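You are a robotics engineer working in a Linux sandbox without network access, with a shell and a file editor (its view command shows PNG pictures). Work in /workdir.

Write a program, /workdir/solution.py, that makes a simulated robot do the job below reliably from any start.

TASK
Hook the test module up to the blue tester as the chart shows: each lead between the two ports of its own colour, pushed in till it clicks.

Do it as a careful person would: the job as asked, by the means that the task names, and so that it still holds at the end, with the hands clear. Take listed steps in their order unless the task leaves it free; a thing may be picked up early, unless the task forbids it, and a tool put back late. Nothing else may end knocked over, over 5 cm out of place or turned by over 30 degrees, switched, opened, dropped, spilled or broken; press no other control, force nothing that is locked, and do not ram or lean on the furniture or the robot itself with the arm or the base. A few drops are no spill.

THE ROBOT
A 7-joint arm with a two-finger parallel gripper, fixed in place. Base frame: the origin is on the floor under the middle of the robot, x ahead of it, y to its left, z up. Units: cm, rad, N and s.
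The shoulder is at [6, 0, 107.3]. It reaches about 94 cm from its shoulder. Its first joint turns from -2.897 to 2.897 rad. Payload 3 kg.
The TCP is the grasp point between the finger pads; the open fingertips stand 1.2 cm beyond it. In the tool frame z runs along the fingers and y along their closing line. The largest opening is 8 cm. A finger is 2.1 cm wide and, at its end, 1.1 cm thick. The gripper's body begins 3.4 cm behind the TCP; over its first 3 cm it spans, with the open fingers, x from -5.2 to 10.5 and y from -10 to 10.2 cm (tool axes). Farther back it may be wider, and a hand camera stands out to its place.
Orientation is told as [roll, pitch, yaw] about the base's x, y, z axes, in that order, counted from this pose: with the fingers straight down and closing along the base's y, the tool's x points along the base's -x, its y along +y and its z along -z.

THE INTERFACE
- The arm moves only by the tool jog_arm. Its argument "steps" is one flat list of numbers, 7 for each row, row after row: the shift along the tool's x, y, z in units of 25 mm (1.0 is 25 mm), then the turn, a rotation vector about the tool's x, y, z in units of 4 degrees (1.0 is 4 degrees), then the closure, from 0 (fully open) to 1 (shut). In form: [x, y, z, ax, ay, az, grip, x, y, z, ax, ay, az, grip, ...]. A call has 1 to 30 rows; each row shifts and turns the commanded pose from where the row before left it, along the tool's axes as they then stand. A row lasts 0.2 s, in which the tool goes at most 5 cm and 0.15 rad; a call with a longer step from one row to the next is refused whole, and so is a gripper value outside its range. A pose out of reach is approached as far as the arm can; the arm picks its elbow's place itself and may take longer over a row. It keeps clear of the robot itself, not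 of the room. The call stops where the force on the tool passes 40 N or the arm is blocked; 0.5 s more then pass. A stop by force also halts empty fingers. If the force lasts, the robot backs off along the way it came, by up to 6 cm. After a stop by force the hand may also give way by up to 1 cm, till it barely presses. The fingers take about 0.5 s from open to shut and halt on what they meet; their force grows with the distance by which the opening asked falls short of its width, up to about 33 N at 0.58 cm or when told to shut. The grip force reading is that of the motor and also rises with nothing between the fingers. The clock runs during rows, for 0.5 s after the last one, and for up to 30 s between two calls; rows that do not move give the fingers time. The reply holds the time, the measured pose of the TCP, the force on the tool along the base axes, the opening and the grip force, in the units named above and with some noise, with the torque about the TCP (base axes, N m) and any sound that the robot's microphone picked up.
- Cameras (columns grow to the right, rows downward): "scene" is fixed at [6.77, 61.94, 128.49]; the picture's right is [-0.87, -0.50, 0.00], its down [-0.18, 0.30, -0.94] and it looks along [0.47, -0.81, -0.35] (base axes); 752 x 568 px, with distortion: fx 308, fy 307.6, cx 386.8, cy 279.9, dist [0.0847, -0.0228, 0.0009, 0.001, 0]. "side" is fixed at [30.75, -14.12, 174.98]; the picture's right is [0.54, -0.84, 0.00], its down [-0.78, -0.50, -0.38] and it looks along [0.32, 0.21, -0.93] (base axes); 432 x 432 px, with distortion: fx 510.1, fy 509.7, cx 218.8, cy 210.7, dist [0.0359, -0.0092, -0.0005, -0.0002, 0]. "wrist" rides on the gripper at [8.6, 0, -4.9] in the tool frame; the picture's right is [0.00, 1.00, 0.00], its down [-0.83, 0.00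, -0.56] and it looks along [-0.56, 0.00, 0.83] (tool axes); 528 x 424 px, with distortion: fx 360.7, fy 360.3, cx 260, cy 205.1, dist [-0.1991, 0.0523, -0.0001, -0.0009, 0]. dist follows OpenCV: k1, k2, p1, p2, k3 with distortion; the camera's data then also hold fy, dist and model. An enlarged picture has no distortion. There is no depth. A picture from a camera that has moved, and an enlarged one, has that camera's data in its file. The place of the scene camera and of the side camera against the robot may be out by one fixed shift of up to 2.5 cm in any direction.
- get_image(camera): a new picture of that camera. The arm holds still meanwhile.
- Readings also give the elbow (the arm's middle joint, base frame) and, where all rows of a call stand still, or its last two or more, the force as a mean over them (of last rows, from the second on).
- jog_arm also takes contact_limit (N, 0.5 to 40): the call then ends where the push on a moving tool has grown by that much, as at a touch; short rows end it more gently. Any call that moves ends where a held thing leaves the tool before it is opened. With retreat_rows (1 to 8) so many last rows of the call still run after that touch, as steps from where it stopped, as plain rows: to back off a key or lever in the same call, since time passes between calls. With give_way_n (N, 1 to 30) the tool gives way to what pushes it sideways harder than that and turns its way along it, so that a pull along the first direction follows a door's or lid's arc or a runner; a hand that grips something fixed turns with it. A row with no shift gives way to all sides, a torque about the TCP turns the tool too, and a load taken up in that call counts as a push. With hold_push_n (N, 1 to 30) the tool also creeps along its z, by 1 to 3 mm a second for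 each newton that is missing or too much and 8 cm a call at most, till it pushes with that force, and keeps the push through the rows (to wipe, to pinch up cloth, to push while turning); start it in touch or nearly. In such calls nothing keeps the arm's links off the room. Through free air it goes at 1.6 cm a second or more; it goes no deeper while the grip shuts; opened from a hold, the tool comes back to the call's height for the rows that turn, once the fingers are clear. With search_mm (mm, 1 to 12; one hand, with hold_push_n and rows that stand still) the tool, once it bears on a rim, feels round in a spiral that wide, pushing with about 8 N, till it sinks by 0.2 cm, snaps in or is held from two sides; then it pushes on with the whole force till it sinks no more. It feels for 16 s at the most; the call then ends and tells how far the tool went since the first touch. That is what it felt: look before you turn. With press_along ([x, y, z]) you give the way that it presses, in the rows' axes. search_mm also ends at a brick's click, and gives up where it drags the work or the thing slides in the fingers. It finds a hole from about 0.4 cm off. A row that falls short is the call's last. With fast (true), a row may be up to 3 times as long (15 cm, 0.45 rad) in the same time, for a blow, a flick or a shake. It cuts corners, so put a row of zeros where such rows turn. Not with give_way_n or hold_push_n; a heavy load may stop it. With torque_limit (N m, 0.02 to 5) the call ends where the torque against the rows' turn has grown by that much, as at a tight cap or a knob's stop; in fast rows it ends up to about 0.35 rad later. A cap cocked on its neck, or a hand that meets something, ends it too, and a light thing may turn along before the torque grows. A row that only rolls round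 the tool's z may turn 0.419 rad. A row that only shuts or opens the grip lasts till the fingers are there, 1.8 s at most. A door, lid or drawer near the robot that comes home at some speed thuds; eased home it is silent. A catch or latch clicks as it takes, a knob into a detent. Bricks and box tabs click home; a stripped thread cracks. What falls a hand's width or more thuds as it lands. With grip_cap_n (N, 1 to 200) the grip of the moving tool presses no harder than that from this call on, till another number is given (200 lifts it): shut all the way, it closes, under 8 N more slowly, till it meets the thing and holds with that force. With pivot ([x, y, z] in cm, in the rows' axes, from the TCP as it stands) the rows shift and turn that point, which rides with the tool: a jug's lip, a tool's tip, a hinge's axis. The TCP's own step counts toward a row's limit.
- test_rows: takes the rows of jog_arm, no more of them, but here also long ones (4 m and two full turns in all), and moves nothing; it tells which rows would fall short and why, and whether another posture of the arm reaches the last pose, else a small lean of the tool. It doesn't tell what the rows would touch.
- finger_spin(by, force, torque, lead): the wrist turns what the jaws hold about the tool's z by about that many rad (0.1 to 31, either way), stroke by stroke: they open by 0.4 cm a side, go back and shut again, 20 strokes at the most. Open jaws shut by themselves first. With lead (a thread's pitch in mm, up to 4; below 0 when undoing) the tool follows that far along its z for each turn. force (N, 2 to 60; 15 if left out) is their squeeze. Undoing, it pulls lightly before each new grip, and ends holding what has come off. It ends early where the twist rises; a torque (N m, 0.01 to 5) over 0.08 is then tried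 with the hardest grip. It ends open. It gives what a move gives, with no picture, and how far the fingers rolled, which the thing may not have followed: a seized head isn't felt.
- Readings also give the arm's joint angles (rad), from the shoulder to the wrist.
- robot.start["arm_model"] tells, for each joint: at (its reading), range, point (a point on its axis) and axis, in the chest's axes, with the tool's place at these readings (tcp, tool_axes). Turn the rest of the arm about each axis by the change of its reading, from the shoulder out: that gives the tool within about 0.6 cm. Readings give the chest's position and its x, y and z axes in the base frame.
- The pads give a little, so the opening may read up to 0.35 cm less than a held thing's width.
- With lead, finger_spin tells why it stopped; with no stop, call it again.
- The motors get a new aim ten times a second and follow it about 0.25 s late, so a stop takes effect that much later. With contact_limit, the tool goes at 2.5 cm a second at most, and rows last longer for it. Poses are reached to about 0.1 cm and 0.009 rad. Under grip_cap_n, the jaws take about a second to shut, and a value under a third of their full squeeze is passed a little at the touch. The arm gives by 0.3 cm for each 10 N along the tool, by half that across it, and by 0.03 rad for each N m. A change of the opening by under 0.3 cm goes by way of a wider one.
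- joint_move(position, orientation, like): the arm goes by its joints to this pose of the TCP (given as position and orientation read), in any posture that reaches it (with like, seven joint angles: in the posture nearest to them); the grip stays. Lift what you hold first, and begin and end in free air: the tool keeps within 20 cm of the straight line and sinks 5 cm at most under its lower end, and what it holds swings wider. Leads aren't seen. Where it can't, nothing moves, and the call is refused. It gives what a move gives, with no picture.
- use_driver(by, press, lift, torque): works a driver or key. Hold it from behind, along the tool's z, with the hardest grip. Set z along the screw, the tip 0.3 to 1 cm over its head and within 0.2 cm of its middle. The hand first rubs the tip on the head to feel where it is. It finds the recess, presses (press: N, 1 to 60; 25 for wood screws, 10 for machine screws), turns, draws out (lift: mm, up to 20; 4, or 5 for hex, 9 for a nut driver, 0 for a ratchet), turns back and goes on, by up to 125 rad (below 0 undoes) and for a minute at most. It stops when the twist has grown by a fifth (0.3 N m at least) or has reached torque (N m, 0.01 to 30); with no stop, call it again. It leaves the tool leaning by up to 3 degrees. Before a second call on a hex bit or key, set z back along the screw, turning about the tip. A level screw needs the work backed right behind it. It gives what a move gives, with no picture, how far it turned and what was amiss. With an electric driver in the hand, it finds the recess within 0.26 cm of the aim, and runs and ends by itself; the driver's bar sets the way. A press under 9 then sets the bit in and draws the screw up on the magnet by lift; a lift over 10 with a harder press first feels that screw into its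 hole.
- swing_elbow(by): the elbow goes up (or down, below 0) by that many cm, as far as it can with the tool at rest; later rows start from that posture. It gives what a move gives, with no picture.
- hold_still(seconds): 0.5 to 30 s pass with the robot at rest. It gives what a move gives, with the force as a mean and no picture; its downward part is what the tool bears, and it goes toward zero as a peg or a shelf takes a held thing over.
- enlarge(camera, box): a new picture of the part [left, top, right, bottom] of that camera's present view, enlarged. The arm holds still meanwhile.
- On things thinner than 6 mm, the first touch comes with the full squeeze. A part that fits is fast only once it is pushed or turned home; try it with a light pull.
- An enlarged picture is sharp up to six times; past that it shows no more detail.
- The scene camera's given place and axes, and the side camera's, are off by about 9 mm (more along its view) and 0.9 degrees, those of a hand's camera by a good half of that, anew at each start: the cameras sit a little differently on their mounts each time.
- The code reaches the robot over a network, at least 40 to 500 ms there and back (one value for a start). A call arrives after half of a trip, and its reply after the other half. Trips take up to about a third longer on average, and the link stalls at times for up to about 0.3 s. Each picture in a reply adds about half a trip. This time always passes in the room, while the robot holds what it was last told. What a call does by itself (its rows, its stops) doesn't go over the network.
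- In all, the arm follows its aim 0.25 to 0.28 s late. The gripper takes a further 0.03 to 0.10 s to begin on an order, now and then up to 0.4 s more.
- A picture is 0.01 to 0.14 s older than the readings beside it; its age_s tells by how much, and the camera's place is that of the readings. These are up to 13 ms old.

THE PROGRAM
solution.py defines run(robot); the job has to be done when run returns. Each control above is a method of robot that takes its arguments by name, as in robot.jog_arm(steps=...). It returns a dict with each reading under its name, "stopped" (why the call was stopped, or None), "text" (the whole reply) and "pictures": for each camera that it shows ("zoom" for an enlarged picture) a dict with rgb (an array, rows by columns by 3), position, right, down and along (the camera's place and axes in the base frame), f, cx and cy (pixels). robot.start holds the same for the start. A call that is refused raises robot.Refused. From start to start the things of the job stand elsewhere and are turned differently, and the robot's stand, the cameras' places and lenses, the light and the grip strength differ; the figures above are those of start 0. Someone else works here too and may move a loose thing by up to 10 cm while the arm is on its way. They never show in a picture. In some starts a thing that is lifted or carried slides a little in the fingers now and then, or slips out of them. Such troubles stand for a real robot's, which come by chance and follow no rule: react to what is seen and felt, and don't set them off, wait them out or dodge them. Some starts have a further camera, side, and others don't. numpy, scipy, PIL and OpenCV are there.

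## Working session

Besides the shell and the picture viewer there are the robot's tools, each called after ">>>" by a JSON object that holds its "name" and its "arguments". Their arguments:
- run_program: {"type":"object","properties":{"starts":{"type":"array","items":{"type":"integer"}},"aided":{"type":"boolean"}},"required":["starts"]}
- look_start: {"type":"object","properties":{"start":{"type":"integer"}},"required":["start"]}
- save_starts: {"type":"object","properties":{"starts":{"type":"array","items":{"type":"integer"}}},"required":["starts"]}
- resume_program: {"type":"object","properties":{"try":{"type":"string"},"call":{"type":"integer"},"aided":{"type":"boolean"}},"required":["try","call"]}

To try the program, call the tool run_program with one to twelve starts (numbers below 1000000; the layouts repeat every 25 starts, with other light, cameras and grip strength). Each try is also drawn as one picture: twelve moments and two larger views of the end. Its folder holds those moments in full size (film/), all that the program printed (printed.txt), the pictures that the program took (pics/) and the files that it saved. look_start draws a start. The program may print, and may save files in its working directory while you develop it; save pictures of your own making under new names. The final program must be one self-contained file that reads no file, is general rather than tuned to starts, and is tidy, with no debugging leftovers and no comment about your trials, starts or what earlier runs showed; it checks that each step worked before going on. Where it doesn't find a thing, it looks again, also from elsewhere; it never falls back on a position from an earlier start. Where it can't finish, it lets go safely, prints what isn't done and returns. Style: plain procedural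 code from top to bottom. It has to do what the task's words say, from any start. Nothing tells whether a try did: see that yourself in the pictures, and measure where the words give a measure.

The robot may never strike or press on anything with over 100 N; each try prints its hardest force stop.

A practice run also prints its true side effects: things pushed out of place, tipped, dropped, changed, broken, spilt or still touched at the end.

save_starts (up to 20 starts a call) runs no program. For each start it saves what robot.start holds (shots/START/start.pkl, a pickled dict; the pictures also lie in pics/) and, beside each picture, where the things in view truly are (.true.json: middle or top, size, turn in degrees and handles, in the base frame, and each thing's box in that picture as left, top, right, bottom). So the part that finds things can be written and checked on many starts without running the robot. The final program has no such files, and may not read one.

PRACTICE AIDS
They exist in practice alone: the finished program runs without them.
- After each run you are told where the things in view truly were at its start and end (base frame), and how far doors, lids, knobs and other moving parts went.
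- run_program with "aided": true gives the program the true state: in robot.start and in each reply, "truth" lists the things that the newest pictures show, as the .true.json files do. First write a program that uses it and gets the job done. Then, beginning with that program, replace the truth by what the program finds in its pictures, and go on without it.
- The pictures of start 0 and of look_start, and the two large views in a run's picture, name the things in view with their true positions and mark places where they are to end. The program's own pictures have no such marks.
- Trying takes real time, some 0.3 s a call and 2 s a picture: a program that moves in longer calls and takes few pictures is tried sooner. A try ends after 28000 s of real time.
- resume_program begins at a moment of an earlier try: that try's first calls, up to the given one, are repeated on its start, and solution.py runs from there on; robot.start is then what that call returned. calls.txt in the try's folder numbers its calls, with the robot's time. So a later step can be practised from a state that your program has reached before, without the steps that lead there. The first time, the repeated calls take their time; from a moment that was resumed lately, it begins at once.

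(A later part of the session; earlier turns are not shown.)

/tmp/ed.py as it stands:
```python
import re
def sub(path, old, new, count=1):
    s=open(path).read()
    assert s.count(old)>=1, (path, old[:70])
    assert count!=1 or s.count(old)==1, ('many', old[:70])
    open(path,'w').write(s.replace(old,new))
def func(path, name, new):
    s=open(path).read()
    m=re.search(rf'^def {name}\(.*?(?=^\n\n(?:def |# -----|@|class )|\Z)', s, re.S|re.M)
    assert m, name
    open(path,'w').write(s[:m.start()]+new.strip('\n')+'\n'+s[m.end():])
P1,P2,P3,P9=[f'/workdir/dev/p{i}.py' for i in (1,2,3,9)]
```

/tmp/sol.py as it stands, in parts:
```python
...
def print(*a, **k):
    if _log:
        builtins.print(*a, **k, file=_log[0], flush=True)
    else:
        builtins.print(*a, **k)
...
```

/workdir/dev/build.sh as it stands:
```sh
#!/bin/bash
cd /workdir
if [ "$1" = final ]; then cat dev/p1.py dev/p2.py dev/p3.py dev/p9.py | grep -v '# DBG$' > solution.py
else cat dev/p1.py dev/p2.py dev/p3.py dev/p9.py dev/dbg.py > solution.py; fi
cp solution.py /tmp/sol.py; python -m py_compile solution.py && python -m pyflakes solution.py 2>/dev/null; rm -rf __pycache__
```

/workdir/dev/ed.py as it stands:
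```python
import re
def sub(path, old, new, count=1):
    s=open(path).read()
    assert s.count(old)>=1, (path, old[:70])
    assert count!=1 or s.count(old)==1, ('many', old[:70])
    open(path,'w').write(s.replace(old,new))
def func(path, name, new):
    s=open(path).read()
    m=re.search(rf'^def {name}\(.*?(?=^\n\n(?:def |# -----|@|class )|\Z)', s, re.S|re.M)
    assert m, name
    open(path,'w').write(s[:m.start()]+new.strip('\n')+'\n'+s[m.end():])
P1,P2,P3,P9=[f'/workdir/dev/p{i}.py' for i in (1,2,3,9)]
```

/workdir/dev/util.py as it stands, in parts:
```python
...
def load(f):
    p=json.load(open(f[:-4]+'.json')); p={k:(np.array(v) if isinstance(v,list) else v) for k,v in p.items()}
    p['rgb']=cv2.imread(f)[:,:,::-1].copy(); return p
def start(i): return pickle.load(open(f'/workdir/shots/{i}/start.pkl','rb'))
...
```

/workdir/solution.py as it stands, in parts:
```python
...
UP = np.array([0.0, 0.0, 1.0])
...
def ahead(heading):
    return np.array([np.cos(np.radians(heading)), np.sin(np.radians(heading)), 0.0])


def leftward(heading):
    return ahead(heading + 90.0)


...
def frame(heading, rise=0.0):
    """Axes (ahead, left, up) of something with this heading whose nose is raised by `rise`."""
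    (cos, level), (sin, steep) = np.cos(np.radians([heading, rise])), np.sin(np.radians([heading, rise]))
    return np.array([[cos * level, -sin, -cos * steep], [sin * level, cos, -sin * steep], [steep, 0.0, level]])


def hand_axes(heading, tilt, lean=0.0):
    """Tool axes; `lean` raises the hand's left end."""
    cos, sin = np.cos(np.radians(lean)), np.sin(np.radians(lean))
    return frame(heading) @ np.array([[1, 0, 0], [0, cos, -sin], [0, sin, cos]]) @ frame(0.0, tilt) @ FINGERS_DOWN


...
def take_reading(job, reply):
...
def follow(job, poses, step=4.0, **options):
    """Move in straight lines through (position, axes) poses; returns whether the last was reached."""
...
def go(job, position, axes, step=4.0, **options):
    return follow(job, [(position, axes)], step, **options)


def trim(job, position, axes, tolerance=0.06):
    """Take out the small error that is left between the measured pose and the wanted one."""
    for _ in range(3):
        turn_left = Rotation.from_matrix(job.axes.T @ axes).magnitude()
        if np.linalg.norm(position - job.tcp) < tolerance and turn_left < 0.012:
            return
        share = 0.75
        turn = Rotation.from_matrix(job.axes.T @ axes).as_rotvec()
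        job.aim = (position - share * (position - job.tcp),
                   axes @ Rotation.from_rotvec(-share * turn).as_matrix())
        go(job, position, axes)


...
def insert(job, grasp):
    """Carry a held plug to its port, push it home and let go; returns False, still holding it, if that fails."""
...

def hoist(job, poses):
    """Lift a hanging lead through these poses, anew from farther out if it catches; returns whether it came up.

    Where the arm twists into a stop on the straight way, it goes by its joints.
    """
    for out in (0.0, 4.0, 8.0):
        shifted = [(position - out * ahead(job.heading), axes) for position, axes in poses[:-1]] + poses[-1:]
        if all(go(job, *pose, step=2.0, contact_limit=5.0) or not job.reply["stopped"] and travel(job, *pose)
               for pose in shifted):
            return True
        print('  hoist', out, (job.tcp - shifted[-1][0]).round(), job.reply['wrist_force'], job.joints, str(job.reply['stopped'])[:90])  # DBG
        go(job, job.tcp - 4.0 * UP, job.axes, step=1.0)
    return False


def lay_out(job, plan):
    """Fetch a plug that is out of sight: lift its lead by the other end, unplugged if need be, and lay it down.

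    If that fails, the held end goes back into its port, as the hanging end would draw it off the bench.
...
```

>>> {"name": "run_program", "arguments": {"starts": [18]}}

```text
start 18: the program ran to its end; ended at 5 s after 14 calls; force stops 0; side effects: none; picture: runs/036_start18/film.png
truly, at the start (base frame, cm): red lead middle [4.0, 45.9, 74.4]; red plug middle [-25.8, 46.2, 75.0], turned -96.0 degrees; red plug middle [33.8, 45.7, 75.0], turned -94.0 degrees; black lead middle [-3.0, 50.5, 74.4]; black plug middle [-32.8, 50.2, 75.0], turned -102.0 degrees; black plug middle [26.7, 49.2, 75.0], turned -111.0 degrees; yellow lead middle [5.2, 54.3, 74.4]; yellow plug middle [-24.0, 54.0, 74.8], turned 85.0 degrees; yellow plug middle [34.4, 55.7, 74.8], turned 89.0 degrees; blue lead middle [15.7, 54.0, 74.3]; blue plug middle [-13.3, 58.0, 74.8], turned 91.0 degrees; blue plug middle [44.7, 49.6, 74.8], turned 80.0 degrees; test module middle [-15.1, 73.8, 78.4], turned 11.0 degrees
truly, at the end (base frame, cm): red lead middle [4.0, 45.9, 74.4]; red plug middle [-25.8, 46.2, 75.0], turned -96.0 degrees; red plug middle [33.8, 45.7, 75.0], turned -94.0 degrees; black lead middle [-3.0, 50.5, 74.4]; black plug middle [-32.8, 50.2, 75.0], turned -102.0 degrees; black plug middle [26.7, 49.2, 75.0], turned -111.0 degrees; yellow lead middle [5.2, 54.3, 74.4]; yellow plug middle [-24.0, 54.0, 74.8], turned 85.0 degrees; yellow plug middle [34.4, 55.7, 74.8], turned 89.0 degrees; blue lead middle [15.7, 54.0, 74.3]; blue plug middle [-13.3, 58.0, 74.8], turned 91.0 degrees; blue plug middle [44.7, 49.6, 74.8], turned 80.0 degrees; test module middle [-15.1, 73.8, 78.4], turned 11.0 degrees
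True [ 1.965  0.271 -0.037  1.812 -0.028  0.887  0.202]
[-17.   34.5 118. ] -174 every row is in reach
[-17.   34.5 137. ] -174 would fall short: row 1 (row 1: the arm would meet the robot's body; short by 12.5 cm and 0.454 rad; no clear posture reaches the last pose from here; it does with the tool turned by [-0.209, 0.157, 0.0] rad about the base axes)
[-17.   34.5 118. ] 96 every row is in reach
[-17.  41. 118.] -174 every row is in reach
[-17.  41. 137.] -174 would fall short: row 1 (row 1: the arm would meet the robot's body; short by 8.0 cm and 0.314 rad; another posture of the arm reaches the last pose)
[-17.  48. 137.] -174 every row is in reach
[-17.  48. 128.] -174 every row is in reach
[-17.  56. 137.] -174 every row is in reach
[  5.  50. 137.] -174 every row is in reach
[-17.   34.5 137. ] 96 would fall short: row 1 (row 1: the arm would meet the robot's body; short by 13.0 cm and 0.052 rad; no clear posture reaches the last pose from here; it does with the tool turned by [0.052, -0.524, 0.0] rad about the base axes)
[-17.   34.5 137. ] 6 would fall short: row 1 (row 1: the arm would meet the robot's body; short by 14.4 cm and 0.559 rad; no clear posture reaches the last pose from here)
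```

View /workdir/runs/036_start18/side_x.png

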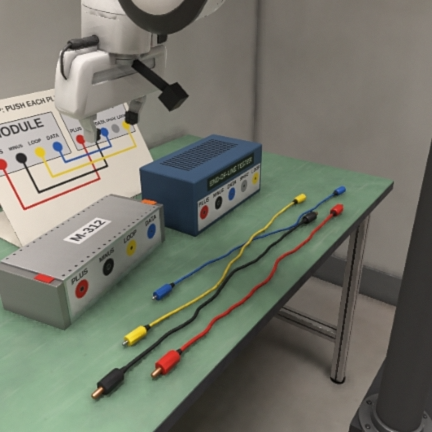

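```bash
cd /workdir; ls runs/036_start18 shots | head -60; python - <<'EOF'
import pickle,glob,numpy as np
for f in sorted(glob.glob('shots/*/start.pkl'),key=lambda s:int(s.split('/')[1]))[:25]:
    s=pickle.load(open(f,'rb'))
    print(f.split('/')[1], np.round(s['position']), {k:np.round(v['position']).tolist() for k,v in s['pictures'].items() if k!='wrist'})
EOF
```

```text
runs/036_start18:
calls.txt
film
film.png
pics
printed.txt
scene_x.png
side_x.png
solution.py

shots:
0
1
10
11
12
13
14
15
16
17
18
19
2
20
21
22
23
24
25
26
27
28
29
3
4
5
6
7
8
9
0 [ 36.  26. 115.] {'scene': [7.0, 62.0, 128.0], 'side': [31.0, -14.0, 175.0]}
1 [ 34.  39. 114.] {'scene': [39.0, 64.0, 142.0], 'side': [-18.0, 91.0, 112.0]}
2 [ 43.   4. 109.] {'scene': [6.0, -62.0, 128.0], 'side': [48.0, 34.0, 178.0]}
3 [ 33. -23. 113.] {'scene': [8.0, -50.0, 127.0], 'side': [74.0, 53.0, 114.0]}
4 [ 38.  15. 105.] {'scene': [7.0, 50.0, 127.0], 'side': [27.0, 29.0, 180.0]}
5 [ 42.  21. 106.] {'scene': [7.0, 51.0, 143.0], 'side': [-51.0, 69.0, 121.0]}
6 [ 24.  45. 112.] {'scene': [7.0, 65.0, 127.0], 'side': [-43.0, 84.0, 112.0]}
7 [ 37.  32. 116.] {'scene': [23.0, 63.0, 142.0], 'side': [-22.0, 57.0, 160.0]}
8 [ 44.  14. 114.] {'scene': [22.0, 63.0, 143.0], 'side': [22.0, 46.0, 187.0]}
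9 [ 27.  49. 114.] {'scene': [39.0, 64.0, 142.0], 'side': [70.0, -22.0, 138.0]}
10 [ 12.  48. 114.] {'scene': [41.0, -46.0, 145.0], 'side': [33.0, -5.0, 166.0]}
11 [ 11.  55. 114.] {'scene': [41.0, -47.0, 128.0], 'side': [16.0, 29.0, 181.0]}
12 [ 40.  10. 107.] {'scene': [39.0, 64.0, 142.0], 'side': [25.0, 36.0, 178.0]}
13 [ 48.  28. 105.] {'scene': [7.0, 51.0, 127.0], 'side': [-53.0, 61.0, 124.0]}
14 [ 37.  32. 116.] {'scene': [7.0, 62.0, 128.0], 'side': [46.0, 15.0, 185.0]}
15 [ 31.  47. 111.] {'scene': [40.0, -62.0, 144.0], 'side': [32.0, -17.0, 151.0]}
16 [ 38. -13. 113.] {'scene': [23.0, 47.0, 127.0], 'side': [-7.0, 105.0, 121.0]}
17 [ 48.   7. 107.] {'scene': [24.0, -48.0, 128.0], 'side': [47.0, 10.0, 182.0]}
18 [ -8.  48. 107.] {'scene': [39.0, 64.0, 143.0], 'side': [-64.0, 11.0, 123.0]}
19 [ 14.  44. 109.] {'scene': [21.0, 64.0, 126.0], 'side': [-40.0, 46.0, 116.0]}
20 [ 19.  32. 110.] {'scene': [23.0, 50.0, 142.0], 'side': [-45.0, 88.0, 114.0]}
21 [ 41.  26. 106.] {'scene': [41.0, 63.0, 127.0], 'side': [32.0, 49.0, 215.0]}
22 [ 47.  31. 116.] {'scene': [7.0, -62.0, 144.0], 'side': [26.0, 82.0, 114.0]}
23 [ 18.  37. 112.] {'scene': [39.0, 64.0, 143.0], 'side': [35.0, 20.0, 179.0]}
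24 [ 37.   6. 110.] {'scene': [7.0, 49.0, 127.0], 'side': [-24.0, 102.0, 108.0]}
```

```bash
cd /workdir; cat > /tmp/e1.py <<'EOF'
import sys; sys.path.insert(0,'/tmp')
from ed import *
func(P3,'hoist','''def hoist(job, poses):
    """Lift a hanging lead through three poses, anew from farther out if it catches; returns whether it came up.

    The top of the lift is moved in over the bench as far as the robot's own frame demands.
    """
    for out in (0.0, 4.0, 8.0):
        for inward in (0.0, 5.0, 10.0, 15.0, 20.0):
            course = [(position + offset * ahead(job.heading), axes)
                      for (position, axes), offset in zip(poses, (inward / 4 - out, inward - out, 0.0))]
            if can_follow(job, course):
                if follow(job, course, step=2.0, contact_limit=5.0):
                    print('  hoisted', out, inward, job.joints)  # DBG
                    return True
                print('  hoist', out, inward, job.tcp.round(), job.reply['wrist_force'], job.joints, str(job.reply['stopped'])[:90])  # DBG
                go(job, job.tcp - 4.0 * UP, job.axes, step=1.0)
                break
    return False
''')
sub(P1,'''def trim(job,''','''def can_follow(job, poses):
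    """Whether the arm gets through these poses in straight lines without meeting the robot itself."""
    rows = [[*(first.T @ (end - start) / 2.5), *(np.degrees(Rotation.from_matrix(first.T @ last).as_rotvec()) / 4.0),
             job.grip] for (start, first), (end, last) in zip([job.aim] + poses, poses)]
    return "fall short" not in job.robot.test_rows(steps=np.ravel(rows).tolist())["text"]


def trim(job,''')
EOF
python /tmp/e1.py; dev/build.sh; cat dev/stage3.py >> solution.py; python -m py_compile solution.py; rm -rf __pycache__
```

```text
(no output)
```

>>> {"name": "run_program", "arguments": {"starts": [18,3,20,11]}}

```text
start 18: the program ran to its end; ended at 569 s after 360 calls; force stops 0; side effects: none; picture: runs/037_start18/film.png
truly, at the start (base frame, cm): red lead middle [4.0, 45.9, 74.4]; red plug middle [-25.8, 46.2, 75.0], turned -96.0 degrees; red plug middle [33.8, 45.7, 75.0], turned -94.0 degrees; black lead middle [-3.0, 50.5, 74.4]; black plug middle [-32.8, 50.2, 75.0], turned -102.0 degrees; black plug middle [26.7, 49.2, 75.0], turned -111.0 degrees; yellow lead middle [5.2, 54.3, 74.4]; yellow plug middle [-24.0, 54.0, 74.8], turned 85.0 degrees; yellow plug middle [34.4, 55.7, 74.8], turned 89.0 degrees; blue lead middle [15.7, 54.0, 74.3]; blue plug middle [-13.3, 58.0, 74.8], turned 91.0 degrees; blue plug middle [44.7, 49.6, 74.8], turned 80.0 degrees; test module middle [-15.1, 73.8, 78.4], turned 11.0 degrees
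truly, at the end (base frame, cm): red lead middle [-21.8, 42.5, 65.8]; red plug middle [-23.9, 64.1, 78.7], turned 111.0 degrees; red plug middle [-21.3, 36.1, 39.4], turned -79.0 degrees; black lead middle [-3.0, 50.5, 74.4]; black plug middle [-32.8, 50.2, 75.0], turned -102.0 degrees; black plug middle [26.7, 49.2, 75.0], turned -111.0 degrees; yellow lead middle [5.2, 54.3, 74.4]; yellow plug middle [-24.0, 54.0, 74.8], turned 85.0 degrees; yellow plug middle [34.4, 55.7, 74.8], turned 89.0 degrees; blue lead middle [15.7, 54.0, 74.3]; blue plug middle [-13.3, 58.0, 74.8], turned 91.0 degrees; blue plug middle [44.7, 49.6, 74.8], turned 80.0 degrees; test module middle [-15.1, 73.8, 78.4], turned 11.0 degrees
NOT done too many attempts ['blue in the module', 'yellow in the module', 'black in the module', 'red in the tester', 'black in the tester', 'blue in the tester', 'yellow in the tester']

start 3: the program ran to its end; ended at 189 s after 101 calls; force stops 0; side effects: none; picture: runs/037_start3/film.png
truly, at the start (base frame, cm): red lead middle [43.3, -15.6, 74.4]; red plug middle [63.9, 5.9, 75.0], turned 131.0 degrees; red plug middle [22.7, -37.2, 75.0], turned 133.0 degrees; black lead middle [37.3, -25.4, 74.4]; black plug middle [58.9, -4.9, 75.0], turned 128.0 degrees; black plug middle [15.8, -46.1, 75.0], turned 129.0 degrees; yellow lead middle [37.5, -35.2, 74.4]; yellow plug middle [60.3, -17.0, 74.9], turned -147.0 degrees; yellow plug middle [15.9, -55.3, 74.8], turned -47.0 degrees; blue lead middle [47.9, -25.7, 74.4]; blue plug middle [67.4, -3.8, 74.8], turned -37.0 degrees; blue plug middle [30.8, -49.3, 74.8], turned -23.0 degrees; blue tester middle [43.7, -51.0, 80.5], turned -137.0 degrees
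truly, at the end (base frame, cm): red lead middle [46.6, -16.7, 75.4]; red plug middle [71.4, -15.5, 78.8], turned -161.0 degrees; red plug middle [24.4, -34.8, 75.0], turned 135.0 degrees; black lead middle [37.6, -25.6, 74.4]; black plug middle [58.9, -4.8, 75.0], turned 125.0 degrees; black plug middle [15.9, -45.9, 75.0], turned 135.0 degrees; yellow lead middle [37.5, -35.2, 74.4]; yellow plug middle [60.3, -17.0, 74.9], turned -147.0 degrees; yellow plug middle [15.9, -55.3, 74.8], turned -47.0 degrees; blue lead middle [47.9, -25.7, 74.4]; blue plug middle [67.4, -3.8, 74.8], turned -37.0 degrees; blue plug middle [30.8, -49.3, 74.8], turned -23.0 degrees; test module middle [68.1, -28.3, 78.4], turned -142.0 degrees
NOT done staged test over ['blue in the module', 'yellow in the module', 'black in the module', 'red in the tester', 'black in the tester', 'blue in the tester', 'yellow in the tester']

start 20: the program ran to its end; ended at 284 s after 144 calls; force stops 0; side effects: none; picture: runs/037_start20/film.png
truly, at the start (base frame, cm): red lead middle [26.2, 55.3, 74.4]; red plug middle [9.2, 79.7, 75.0], turned -152.0 degrees; red plug middle [43.2, 30.8, 75.0], turned -150.0 degrees; black lead middle [28.7, 44.9, 74.4]; black plug middle [9.2, 67.4, 75.0], turned -145.0 degrees; black plug middle [48.2, 22.4, 75.0], turned -144.0 degrees; yellow lead middle [46.0, 51.7, 74.3]; yellow plug middle [21.3, 67.9, 74.8], turned 59.0 degrees; yellow plug middle [70.7, 35.6, 74.8], turned 59.0 degrees; blue lead middle [37.6, 48.2, 74.3]; blue plug middle [15.3, 67.4, 74.9], turned -37.0 degrees; blue plug middle [59.8, 28.8, 74.8], turned 51.0 degrees
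truly, at the end (base frame, cm): red lead middle [26.2, 55.3, 74.4]; red plug middle [9.2, 79.7, 75.0], turned -154.0 degrees; red plug middle [43.2, 30.8, 75.0], turned -151.0 degrees; black lead middle [15.4, 55.8, 74.9]; black plug middle [1.7, 78.5, 75.0], turned 4.0 degrees; black plug middle [38.1, 54.9, 75.0], turned -43.0 degrees; yellow lead middle [46.0, 51.8, 74.3]; yellow plug middle [21.3, 67.9, 74.8], turned 62.0 degrees; yellow plug middle [70.6, 35.6, 74.8], turned 61.0 degrees; blue lead middle [37.6, 48.2, 74.3]; blue plug middle [15.3, 67.4, 74.9], turned -37.0 degrees; blue plug middle [59.8, 28.8, 74.8], turned 52.0 degrees; blue tester middle [62.3, 56.3, 80.5], turned -42.0 degrees
NOT done staged test over ['blue in the module', 'yellow in the module', 'black in the module', 'red in the module', 'red in the tester', 'black in the tester', 'blue in the tester', 'yellow in the tester']

start 11: the program ran to its end; ended at 333 s after 158 calls; force stops 0; side effects: none; picture: runs/037_start11/film.png
truly, at the start (base frame, cm): red lead middle [24.6, 38.8, 74.4]; red plug middle [3.2, 59.5, 75.0], turned -140.0 degrees; red plug middle [46.0, 18.0, 75.0], turned -138.0 degrees; black lead middle [23.1, 54.1, 74.4]; black plug middle [6.4, 78.7, 75.0], turned -154.0 degrees; black plug middle [40.0, 29.5, 75.0], turned -152.0 degrees; yellow lead middle [35.2, 43.8, 74.3]; yellow plug middle [16.8, 66.8, 74.8], turned 38.0 degrees; yellow plug middle [54.6, 21.6, 74.8], turned 45.0 degrees; blue lead middle [42.9, 45.5, 74.3]; blue plug middle [22.8, 67.1, 74.8], turned 45.0 degrees; blue plug middle [63.0, 24.0, 74.8], turned 45.0 degrees
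truly, at the end (base frame, cm): red lead middle [30.8, 50.3, 74.7]; red plug middle [6.6, 66.0, 75.1], turned -32.0 degrees; red plug middle [44.4, 27.1, 75.0], turned 170.0 degrees; black lead middle [23.1, 54.1, 74.4]; black plug middle [6.4, 78.7, 75.0], turned -154.0 degrees; black plug middle [40.0, 29.5, 75.0], turned -154.0 degrees; yellow lead middle [35.2, 44.0, 74.3]; yellow plug middle [16.8, 66.9, 74.8], turned 38.0 degrees; yellow plug middle [54.5, 21.7, 74.8], turned 42.0 degrees; blue lead middle [42.9, 45.5, 74.3]; blue plug middle [22.8, 67.1, 74.8], turned 48.0 degrees; blue plug middle [63.0, 24.0, 74.8], turned 47.0 degrees; blue tester middle [56.7, 49.2, 80.5], turned -50.0 degrees
NOT done staged test over ['blue in the module', 'yellow in the module', 'black in the module', 'red in the module', 'red in the tester', 'black in the tester', 'blue in the tester', 'yellow in the tester']
```

```bash
cd /workdir; grep -h 'hoist\|SHORT\|STOP\|lay_out\|hang' runs/037_*/log.txt | cut -c1-200; grep -n -i "test_rows" runs/037_start18/calls.txt | head -8 | cut -c1-400
```

```text
1 hang tester red t 130.0 7 / 7
  hang True [12.45662046 37.62350053 77.98852313]
  SHORT 0 5 [-0.1 -0.2  9.2] 0.0 [ 2.857  0.152 -1.375  2.745  0.239  0.421  2.07 ] time: 173.7 | position: [12.58, 37.85, 84.83] | orientation: [0.001, -0.068, -0.81] | wrist_force: [0.3, 0.5, -0.3] 
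  SHORT 0 13 [ 0.5 -0.1 14.5] 1.24 [ 2.876  0.101 -1.428  2.747  0.225  0.421  2.075] time: 174.6 | position: [12.76, 37.98, 85.22] | orientation: [-0.019, -0.028, -0.834] | wrist_force: [0.3, 0.4, 0.
  SHORT 0 3 [ 0.  -0.1  8.8] 0.0 [ 2.861  0.106 -1.408  2.745  0.234  0.422  2.07 ] time: 175.6 | position: [12.75, 38.09, 85.2] | orientation: [-0.018, -0.028, -0.834] | wrist_force: [-0.8, -0.1, 0.5
  SHORT 0 13 [ 1.   0.  15.4] 1.28 [ 2.869  0.072 -1.44   2.745  0.225  0.421  2.068] time: 176.5 | position: [12.92, 38.19, 85.43] | orientation: [-0.032, 0.0, -0.848] | wrist_force: [-0.4, 0.5, -0.6
2 lay_out module red t 205.6 6 / 7
  hoisted 0.0 0.0 [ 1.016 -0.182 -0.253  1.506 -0.045  1.81  -1.592]
1 hang tester red t 112.4 7 / 7
  hang True [ 1.32027956 35.16852304 78.07349994]
2 lay_out module red t 192.3 6 / 7
3 lay_out module red t 297.7 6 / 7
4 lay_out module red t 403.6 6 / 7
5 lay_out module red t 505.0 6 / 7
1 hang tester black t 103.1 7 / 7
  hang True [24.4839877  32.44380583 78.16034875]
2 lay_out module black t 170.7 6 / 7
  hoisted 0.0 0.0 [ 0.981  0.3   -0.054  0.899  0.023  1.946 -1.539]
1 hang tester red t 137.4 7 / 7
  carry h0.0 False stopped in row 1: the force on the tool changed by as much a 1.93 F[-0.5, -0.5, 0.4] q[ 0.2  0.8 -1.   2.6  1.5  0.6  0.2]
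  hang False [35.42525674 -7.50548003 77.99721297]
127:127 220.4 s test_rows
128:128 220.6 s test_rows
129:129 220.8 s test_rows
130:130 220.9 s test_rows
131:131 221.1 s test_rows
132:132 221.2 s test_rows
133:133 221.4 s test_rows
134:134 221.6 s test_rows
```

```bash
cd /workdir; dev/build.sh; cat >> solution.py <<'EOF'


def run(robot):
    job = SimpleNamespace(robot=robot, snaps=0, grip=1.0)
    take_reading(job, robot.hold_still(seconds=0.5)); job.aim = (job.tcp, job.axes)
    print(job.tcp, job.joints)
    ax = hand_axes(-174, 0.0); way = ahead(96)
    def t(poses):
        rows = [[*(first.T @ (end - start) / 2.5), *(np.degrees(Rotation.from_matrix(first.T @ last).as_rotvec()) / 4.0),
             job.grip] for (start, first), (end, last) in zip([job.aim] + poses, poses)]
        print([p.round().tolist() for p, _ in poses], robot.test_rows(steps=np.ravel(rows).tolist())["text"][:420])
    a, b, c = np.array([-26., 35, 118]), np.array([-26., 35, 137]), np.array([18., 57, 136])
    for i in (0, 10, 20):
        t([(a + i / 4 * way, ax), (b + i * way, ax), (c, ax)])
        t([(a + i * way, ax), (b + i * way, ax), (c, ax)])
    t([(c, ax)])
    t([(c - 8 * UP, ax)])
EOF
```

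```text
(no output)
```

>>> {"name": "resume_program", "arguments": {"try": "037_start18", "call": 126}}

```text
start 18: the program ran to its end; ended at 218 s after 9 calls; force stops 0; side effects: rig red lead module is still touched; picture: runs/038_start18/film.png
truly, at the start (base frame, cm): red lead middle [4.0, 45.9, 74.4]; red plug middle [-25.8, 46.2, 75.0], turned -96.0 degrees; red plug middle [33.8, 45.7, 75.0], turned -94.0 degrees; black lead middle [-3.0, 50.5, 74.4]; black plug middle [-32.8, 50.2, 75.0], turned -102.0 degrees; black plug middle [26.7, 49.2, 75.0], turned -111.0 degrees; yellow lead middle [5.2, 54.3, 74.4]; yellow plug middle [-24.0, 54.0, 74.8], turned 85.0 degrees; yellow plug middle [34.4, 55.7, 74.8], turned 89.0 degrees; blue lead middle [15.7, 54.0, 74.3]; blue plug middle [-13.3, 58.0, 74.8], turned 91.0 degrees; blue plug middle [44.7, 49.6, 74.8], turned 80.0 degrees; test module middle [-15.1, 73.8, 78.4], turned 11.0 degrees
truly, at the end (base frame, cm): red lead middle [-22.3, 46.3, 82.6]; red plug middle [-23.9, 63.9, 103.8], turned 77.0 degrees; red plug middle [-22.2, 38.7, 54.4], turned -78.0 degrees; black lead middle [-3.0, 50.5, 74.4]; black plug middle [-32.8, 50.2, 75.0], turned -102.0 degrees; black plug middle [26.7, 49.2, 75.0], turned -111.0 degrees; yellow lead middle [5.2, 54.3, 74.4]; yellow plug middle [-24.0, 54.0, 74.8], turned 85.0 degrees; yellow plug middle [34.4, 55.7, 74.8], turned 89.0 degrees; blue lead middle [15.7, 54.0, 74.3]; blue plug middle [-13.3, 58.0, 74.8], turned 91.0 degrees; blue plug middle [44.7, 49.6, 74.8], turned 80.0 degrees; test module middle [-15.1, 73.8, 78.4], turned 11.0 degrees
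[-23.77  63.06 104.8 ] [ 1.997  0.314  0.031  1.819 -0.162  0.67   0.379]
[[-26.0, 35.0, 118.0], [-26.0, 35.0, 137.0], [18.0, 57.0, 136.0]] would fall short: row 1, 2, 3 (row 1: the arm would meet the robot's body; short by 0.9 cm and 0.052 rad; another posture of the arm reaches the last pose)
[[-26.0, 35.0, 118.0], [-26.0, 35.0, 137.0], [18.0, 57.0, 136.0]] would fall short: row 1, 2, 3 (row 1: the arm would meet the robot's body; short by 0.9 cm and 0.052 rad; another posture of the arm reaches the last pose)
[[-26.0, 37.0, 118.0], [-27.0, 45.0, 137.0], [18.0, 57.0, 136.0]] would fall short: row 2, 3 (row 2: the arm would meet the robot's body; short by 14.3 cm and 0.0 rad; another posture of the arm reaches the last pose)
[[-27.0, 45.0, 118.0], [-27.0, 45.0, 137.0], [18.0, 57.0, 136.0]] would fall short: row 2, 3 (row 2: the arm would meet the robot's body; short by 9.0 cm and 0.0 rad; another posture of the arm reaches the last pose)
[[-27.0, 40.0, 118.0], [-28.0, 55.0, 137.0], [18.0, 57.0, 136.0]] would fall short: row 2, 3 (row 2: the arm is stretched; short by 4.0 cm and 0.0 rad; another posture of the arm reaches the last pose)
[[-28.0, 55.0, 118.0], [-28.0, 55.0, 137.0], [18.0, 57.0, 136.0]] would fall short: row 2, 3 (row 2: the arm is stretched; short by 5.6 cm and 0.0 rad; another posture of the arm reaches the last pose)
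[[18.0, 57.0, 136.0]] every row is in reach
[[18.0, 57.0, 128.0]] every row is in reach
```

```bash
cd /workdir; python - <<'EOF'
s=open('solution.py').read()
i=s.index("    for i in (0, 10, 20):")
s=s[:i]+'''    along = leftward(96)
    for i in (10, 20, 30):
        t([(a - i * along, ax), (b - i * along, ax), (c, ax)])
    for sh in (0.25, 0.5, 0.75):
        d = sh * (c - b) * [1, 1, 0]
        t([(a + d, ax), (b + d, ax), (c, ax)])
        t([(a + d / 2, ax), (b + d, ax), (c, ax)])
'''
open('solution.py','w').write(s)
EOF
```

```text
(no output)
```

>>> {"name": "resume_program", "arguments": {"try": "037_start18", "call": 126}}

```text
start 18: the program ran to its end; ended at 218 s after 10 calls; force stops 0; side effects: rig red lead module is still touched; picture: runs/039_start18/film.png
truly, at the start (base frame, cm): red lead middle [4.0, 45.9, 74.4]; red plug middle [-25.8, 46.2, 75.0], turned -96.0 degrees; red plug middle [33.8, 45.7, 75.0], turned -94.0 degrees; black lead middle [-3.0, 50.5, 74.4]; black plug middle [-32.8, 50.2, 75.0], turned -102.0 degrees; black plug middle [26.7, 49.2, 75.0], turned -111.0 degrees; yellow lead middle [5.2, 54.3, 74.4]; yellow plug middle [-24.0, 54.0, 74.8], turned 85.0 degrees; yellow plug middle [34.4, 55.7, 74.8], turned 89.0 degrees; blue lead middle [15.7, 54.0, 74.3]; blue plug middle [-13.3, 58.0, 74.8], turned 91.0 degrees; blue plug middle [44.7, 49.6, 74.8], turned 80.0 degrees; test module middle [-15.1, 73.8, 78.4], turned 11.0 degrees
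truly, at the end (base frame, cm): red lead middle [-22.3, 46.3, 82.6]; red plug middle [-23.9, 63.9, 103.8], turned 77.0 degrees; black lead middle [-3.0, 50.5, 74.4]; black plug middle [-32.8, 50.2, 75.0], turned -102.0 degrees; black plug middle [26.7, 49.2, 75.0], turned -111.0 degrees; yellow lead middle [5.2, 54.3, 74.4]; yellow plug middle [-24.0, 54.0, 74.8], turned 85.0 degrees; yellow plug middle [34.4, 55.7, 74.8], turned 89.0 degrees; blue lead middle [15.7, 54.0, 74.3]; blue plug middle [-13.3, 58.0, 74.8], turned 91.0 degrees; blue plug middle [44.7, 49.6, 74.8], turned 80.0 degrees; test module middle [-15.1, 73.8, 78.4], turned 11.0 degrees
[-23.77  63.06 104.8 ] [ 1.997  0.314  0.031  1.819 -0.162  0.67   0.379]
[[-16.0, 36.0, 118.0], [-16.0, 36.0, 137.0], [18.0, 57.0, 136.0]] would fall short: row 2 (row 2: the arm would meet the robot's body; short by 11.9 cm and 0.0 rad; another posture of the arm reaches the last pose)
[[-6.0, 37.0, 118.0], [-6.0, 37.0, 137.0], [18.0, 57.0, 136.0]] every row is in reach
[[4.0, 38.0, 118.0], [4.0, 38.0, 137.0], [18.0, 57.0, 136.0]] every row is in reach
[[-15.0, 40.0, 118.0], [-15.0, 40.0, 137.0], [18.0, 57.0, 136.0]] would fall short: row 2 (row 2: the arm would meet the robot's body; short by 10.7 cm and 0.0 rad; another posture of the arm reaches the last pose)
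[[-20.0, 38.0, 118.0], [-15.0, 40.0, 137.0], [18.0, 57.0, 136.0]] would fall short: row 2 (row 2: the arm would meet the robot's body; short by 12.5 cm and 0.0 rad; another posture of the arm reaches the last pose)
[[-4.0, 46.0, 118.0], [-4.0, 46.0, 137.0], [18.0, 57.0, 136.0]] every row is in reach
[[-15.0, 40.0, 118.0], [-4.0, 46.0, 137.0], [18.0, 57.0, 136.0]] every row is in reach
[[7.0, 52.0, 118.0], [7.0, 52.0, 137.0], [18.0, 57.0, 136.0]] every row is in reach
[[-10.0, 43.0, 118.0], [7.0, 52.0, 137.0], [18.0, 57.0, 136.0]] every row is in reach
```

```bash
cd /workdir; cat > /tmp/e1.py <<'EOF'
import sys; sys.path.insert(0,'/tmp')
from ed import *
func(P3,'hoist','''def hoist(job, poses):
    """Lift a hanging lead through these poses, anew from farther out if it catches; returns whether it came up.

    The lift is moved along the edge of the bench as far as the robot's own mast demands.
    """
    for out in (0.0, 4.0, 8.0):
        for aside in (0.0, -10.0, 10.0, -20.0, 20.0, -30.0, 30.0):
            offset = frame(job.heading) @ [-out, aside, 0.0]
            course = [(position + offset, axes) for position, axes in poses[:-1]] + poses[-1:]
            if can_follow(job, course):
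                if follow(job, course, step=2.0, contact_limit=5.0):
                    print('  hoisted', out, aside, job.joints)  # DBG
                    return True
                print('  hoist', out, aside, job.tcp.round(), job.reply['wrist_force'], job.joints, str(job.reply['stopped'])[:90])  # DBG
                go(job, job.tcp - 4.0 * UP, job.axes, step=1.0)
                break
    return False
''')
EOF
python /tmp/e1.py; dev/build.sh; cat dev/stage3.py >> solution.py; python -m py_compile solution.py; rm -rf __pycache__
```

```text
(no output)
```

>>> {"name": "run_program", "arguments": {"starts": [18,43]}}

```text
start 18: the program ran to its end; ended at 314 s after 154 calls; force stops 0; side effects: none; picture: runs/040_start18/film.png
truly, at the start (base frame, cm): red lead middle [4.0, 45.9, 74.4]; red plug middle [-25.8, 46.2, 75.0], turned -96.0 degrees; red plug middle [33.8, 45.7, 75.0], turned -94.0 degrees; black lead middle [-3.0, 50.5, 74.4]; black plug middle [-32.8, 50.2, 75.0], turned -102.0 degrees; black plug middle [26.7, 49.2, 75.0], turned -111.0 degrees; yellow lead middle [5.2, 54.3, 74.4]; yellow plug middle [-24.0, 54.0, 74.8], turned 85.0 degrees; yellow plug middle [34.4, 55.7, 74.8], turned 89.0 degrees; blue lead middle [15.7, 54.0, 74.3]; blue plug middle [-13.3, 58.0, 74.8], turned 91.0 degrees; blue plug middle [44.7, 49.6, 74.8], turned 80.0 degrees; test module middle [-15.1, 73.8, 78.4], turned 11.0 degrees
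truly, at the end (base frame, cm): red lead middle [-9.7, 54.7, 74.7]; red plug middle [-39.1, 50.9, 75.1], turned 7.0 degrees; red plug middle [19.8, 58.6, 75.0], turned -91.0 degrees; black lead middle [-3.0, 50.5, 74.4]; black plug middle [-32.8, 50.3, 75.0], turned -134.0 degrees; black plug middle [26.7, 49.2, 75.0], turned -110.0 degrees; yellow lead middle [5.3, 54.2, 74.4]; yellow plug middle [-24.0, 54.0, 74.8], turned 109.0 degrees; yellow plug middle [34.7, 55.7, 74.8], turned 95.0 degrees; blue lead middle [15.7, 53.9, 74.3]; blue plug middle [-13.3, 58.0, 74.8], turned 93.0 degrees; blue plug middle [44.7, 49.6, 74.8], turned 80.0 degrees; blue tester middle [19.9, 73.7, 80.5], turned 2.0 degrees
NOT done staged test over ['blue in the module', 'yellow in the module', 'black in the module', 'red in the module', 'red in the tester', 'black in the tester', 'blue in the tester', 'yellow in the tester']

start 43: the program ran to its end; ended at 305 s after 157 calls; force stops 0; side effects: none; picture: runs/040_start43/film.png
truly, at the start (base frame, cm): red lead middle [4.0, 45.9, 74.4]; red plug middle [-25.8, 46.2, 75.0], turned -96.0 degrees; red plug middle [33.8, 45.7, 75.0], turned -94.0 degrees; black lead middle [-3.0, 50.5, 74.4]; black plug middle [-32.8, 50.2, 75.0], turned -102.0 degrees; black plug middle [26.7, 49.2, 75.0], turned -111.0 degrees; yellow lead middle [5.1, 54.3, 74.4]; yellow plug middle [-24.1, 54.0, 74.8], turned 85.0 degrees; yellow plug middle [34.4, 55.7, 74.8], turned 89.0 degrees; blue lead middle [15.7, 54.0, 74.3]; blue plug middle [-13.3, 58.0, 74.8], turned 91.0 degrees; blue plug middle [44.7, 49.6, 74.8], turned 80.0 degrees
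truly, at the end (base frame, cm): red lead middle [-12.0, 47.5, 74.9]; red plug middle [-39.5, 51.6, 75.3], turned -5.0 degrees; red plug middle [9.7, 59.4, 75.0], turned 66.0 degrees; black lead middle [-3.0, 50.4, 74.4]; black plug middle [-32.9, 49.5, 75.0], turned 126.0 degrees; black plug middle [26.7, 49.2, 75.0], turned -111.0 degrees; yellow lead middle [5.1, 54.3, 74.4]; yellow plug middle [-24.1, 54.0, 74.8], turned 85.0 degrees; yellow plug middle [34.4, 55.7, 74.8], turned 89.0 degrees; blue lead middle [15.7, 54.0, 74.3]; blue plug middle [-13.3, 58.0, 74.8], turned 90.0 degrees; blue plug middle [44.7, 49.6, 74.8], turned 80.0 degrees; blue tester middle [19.9, 73.7, 80.5], turned 2.0 degrees
NOT done staged test over ['blue in the module', 'yellow in the module', 'black in the module', 'red in the module', 'red in the tester', 'black in the tester', 'blue in the tester', 'yellow in the tester']
```

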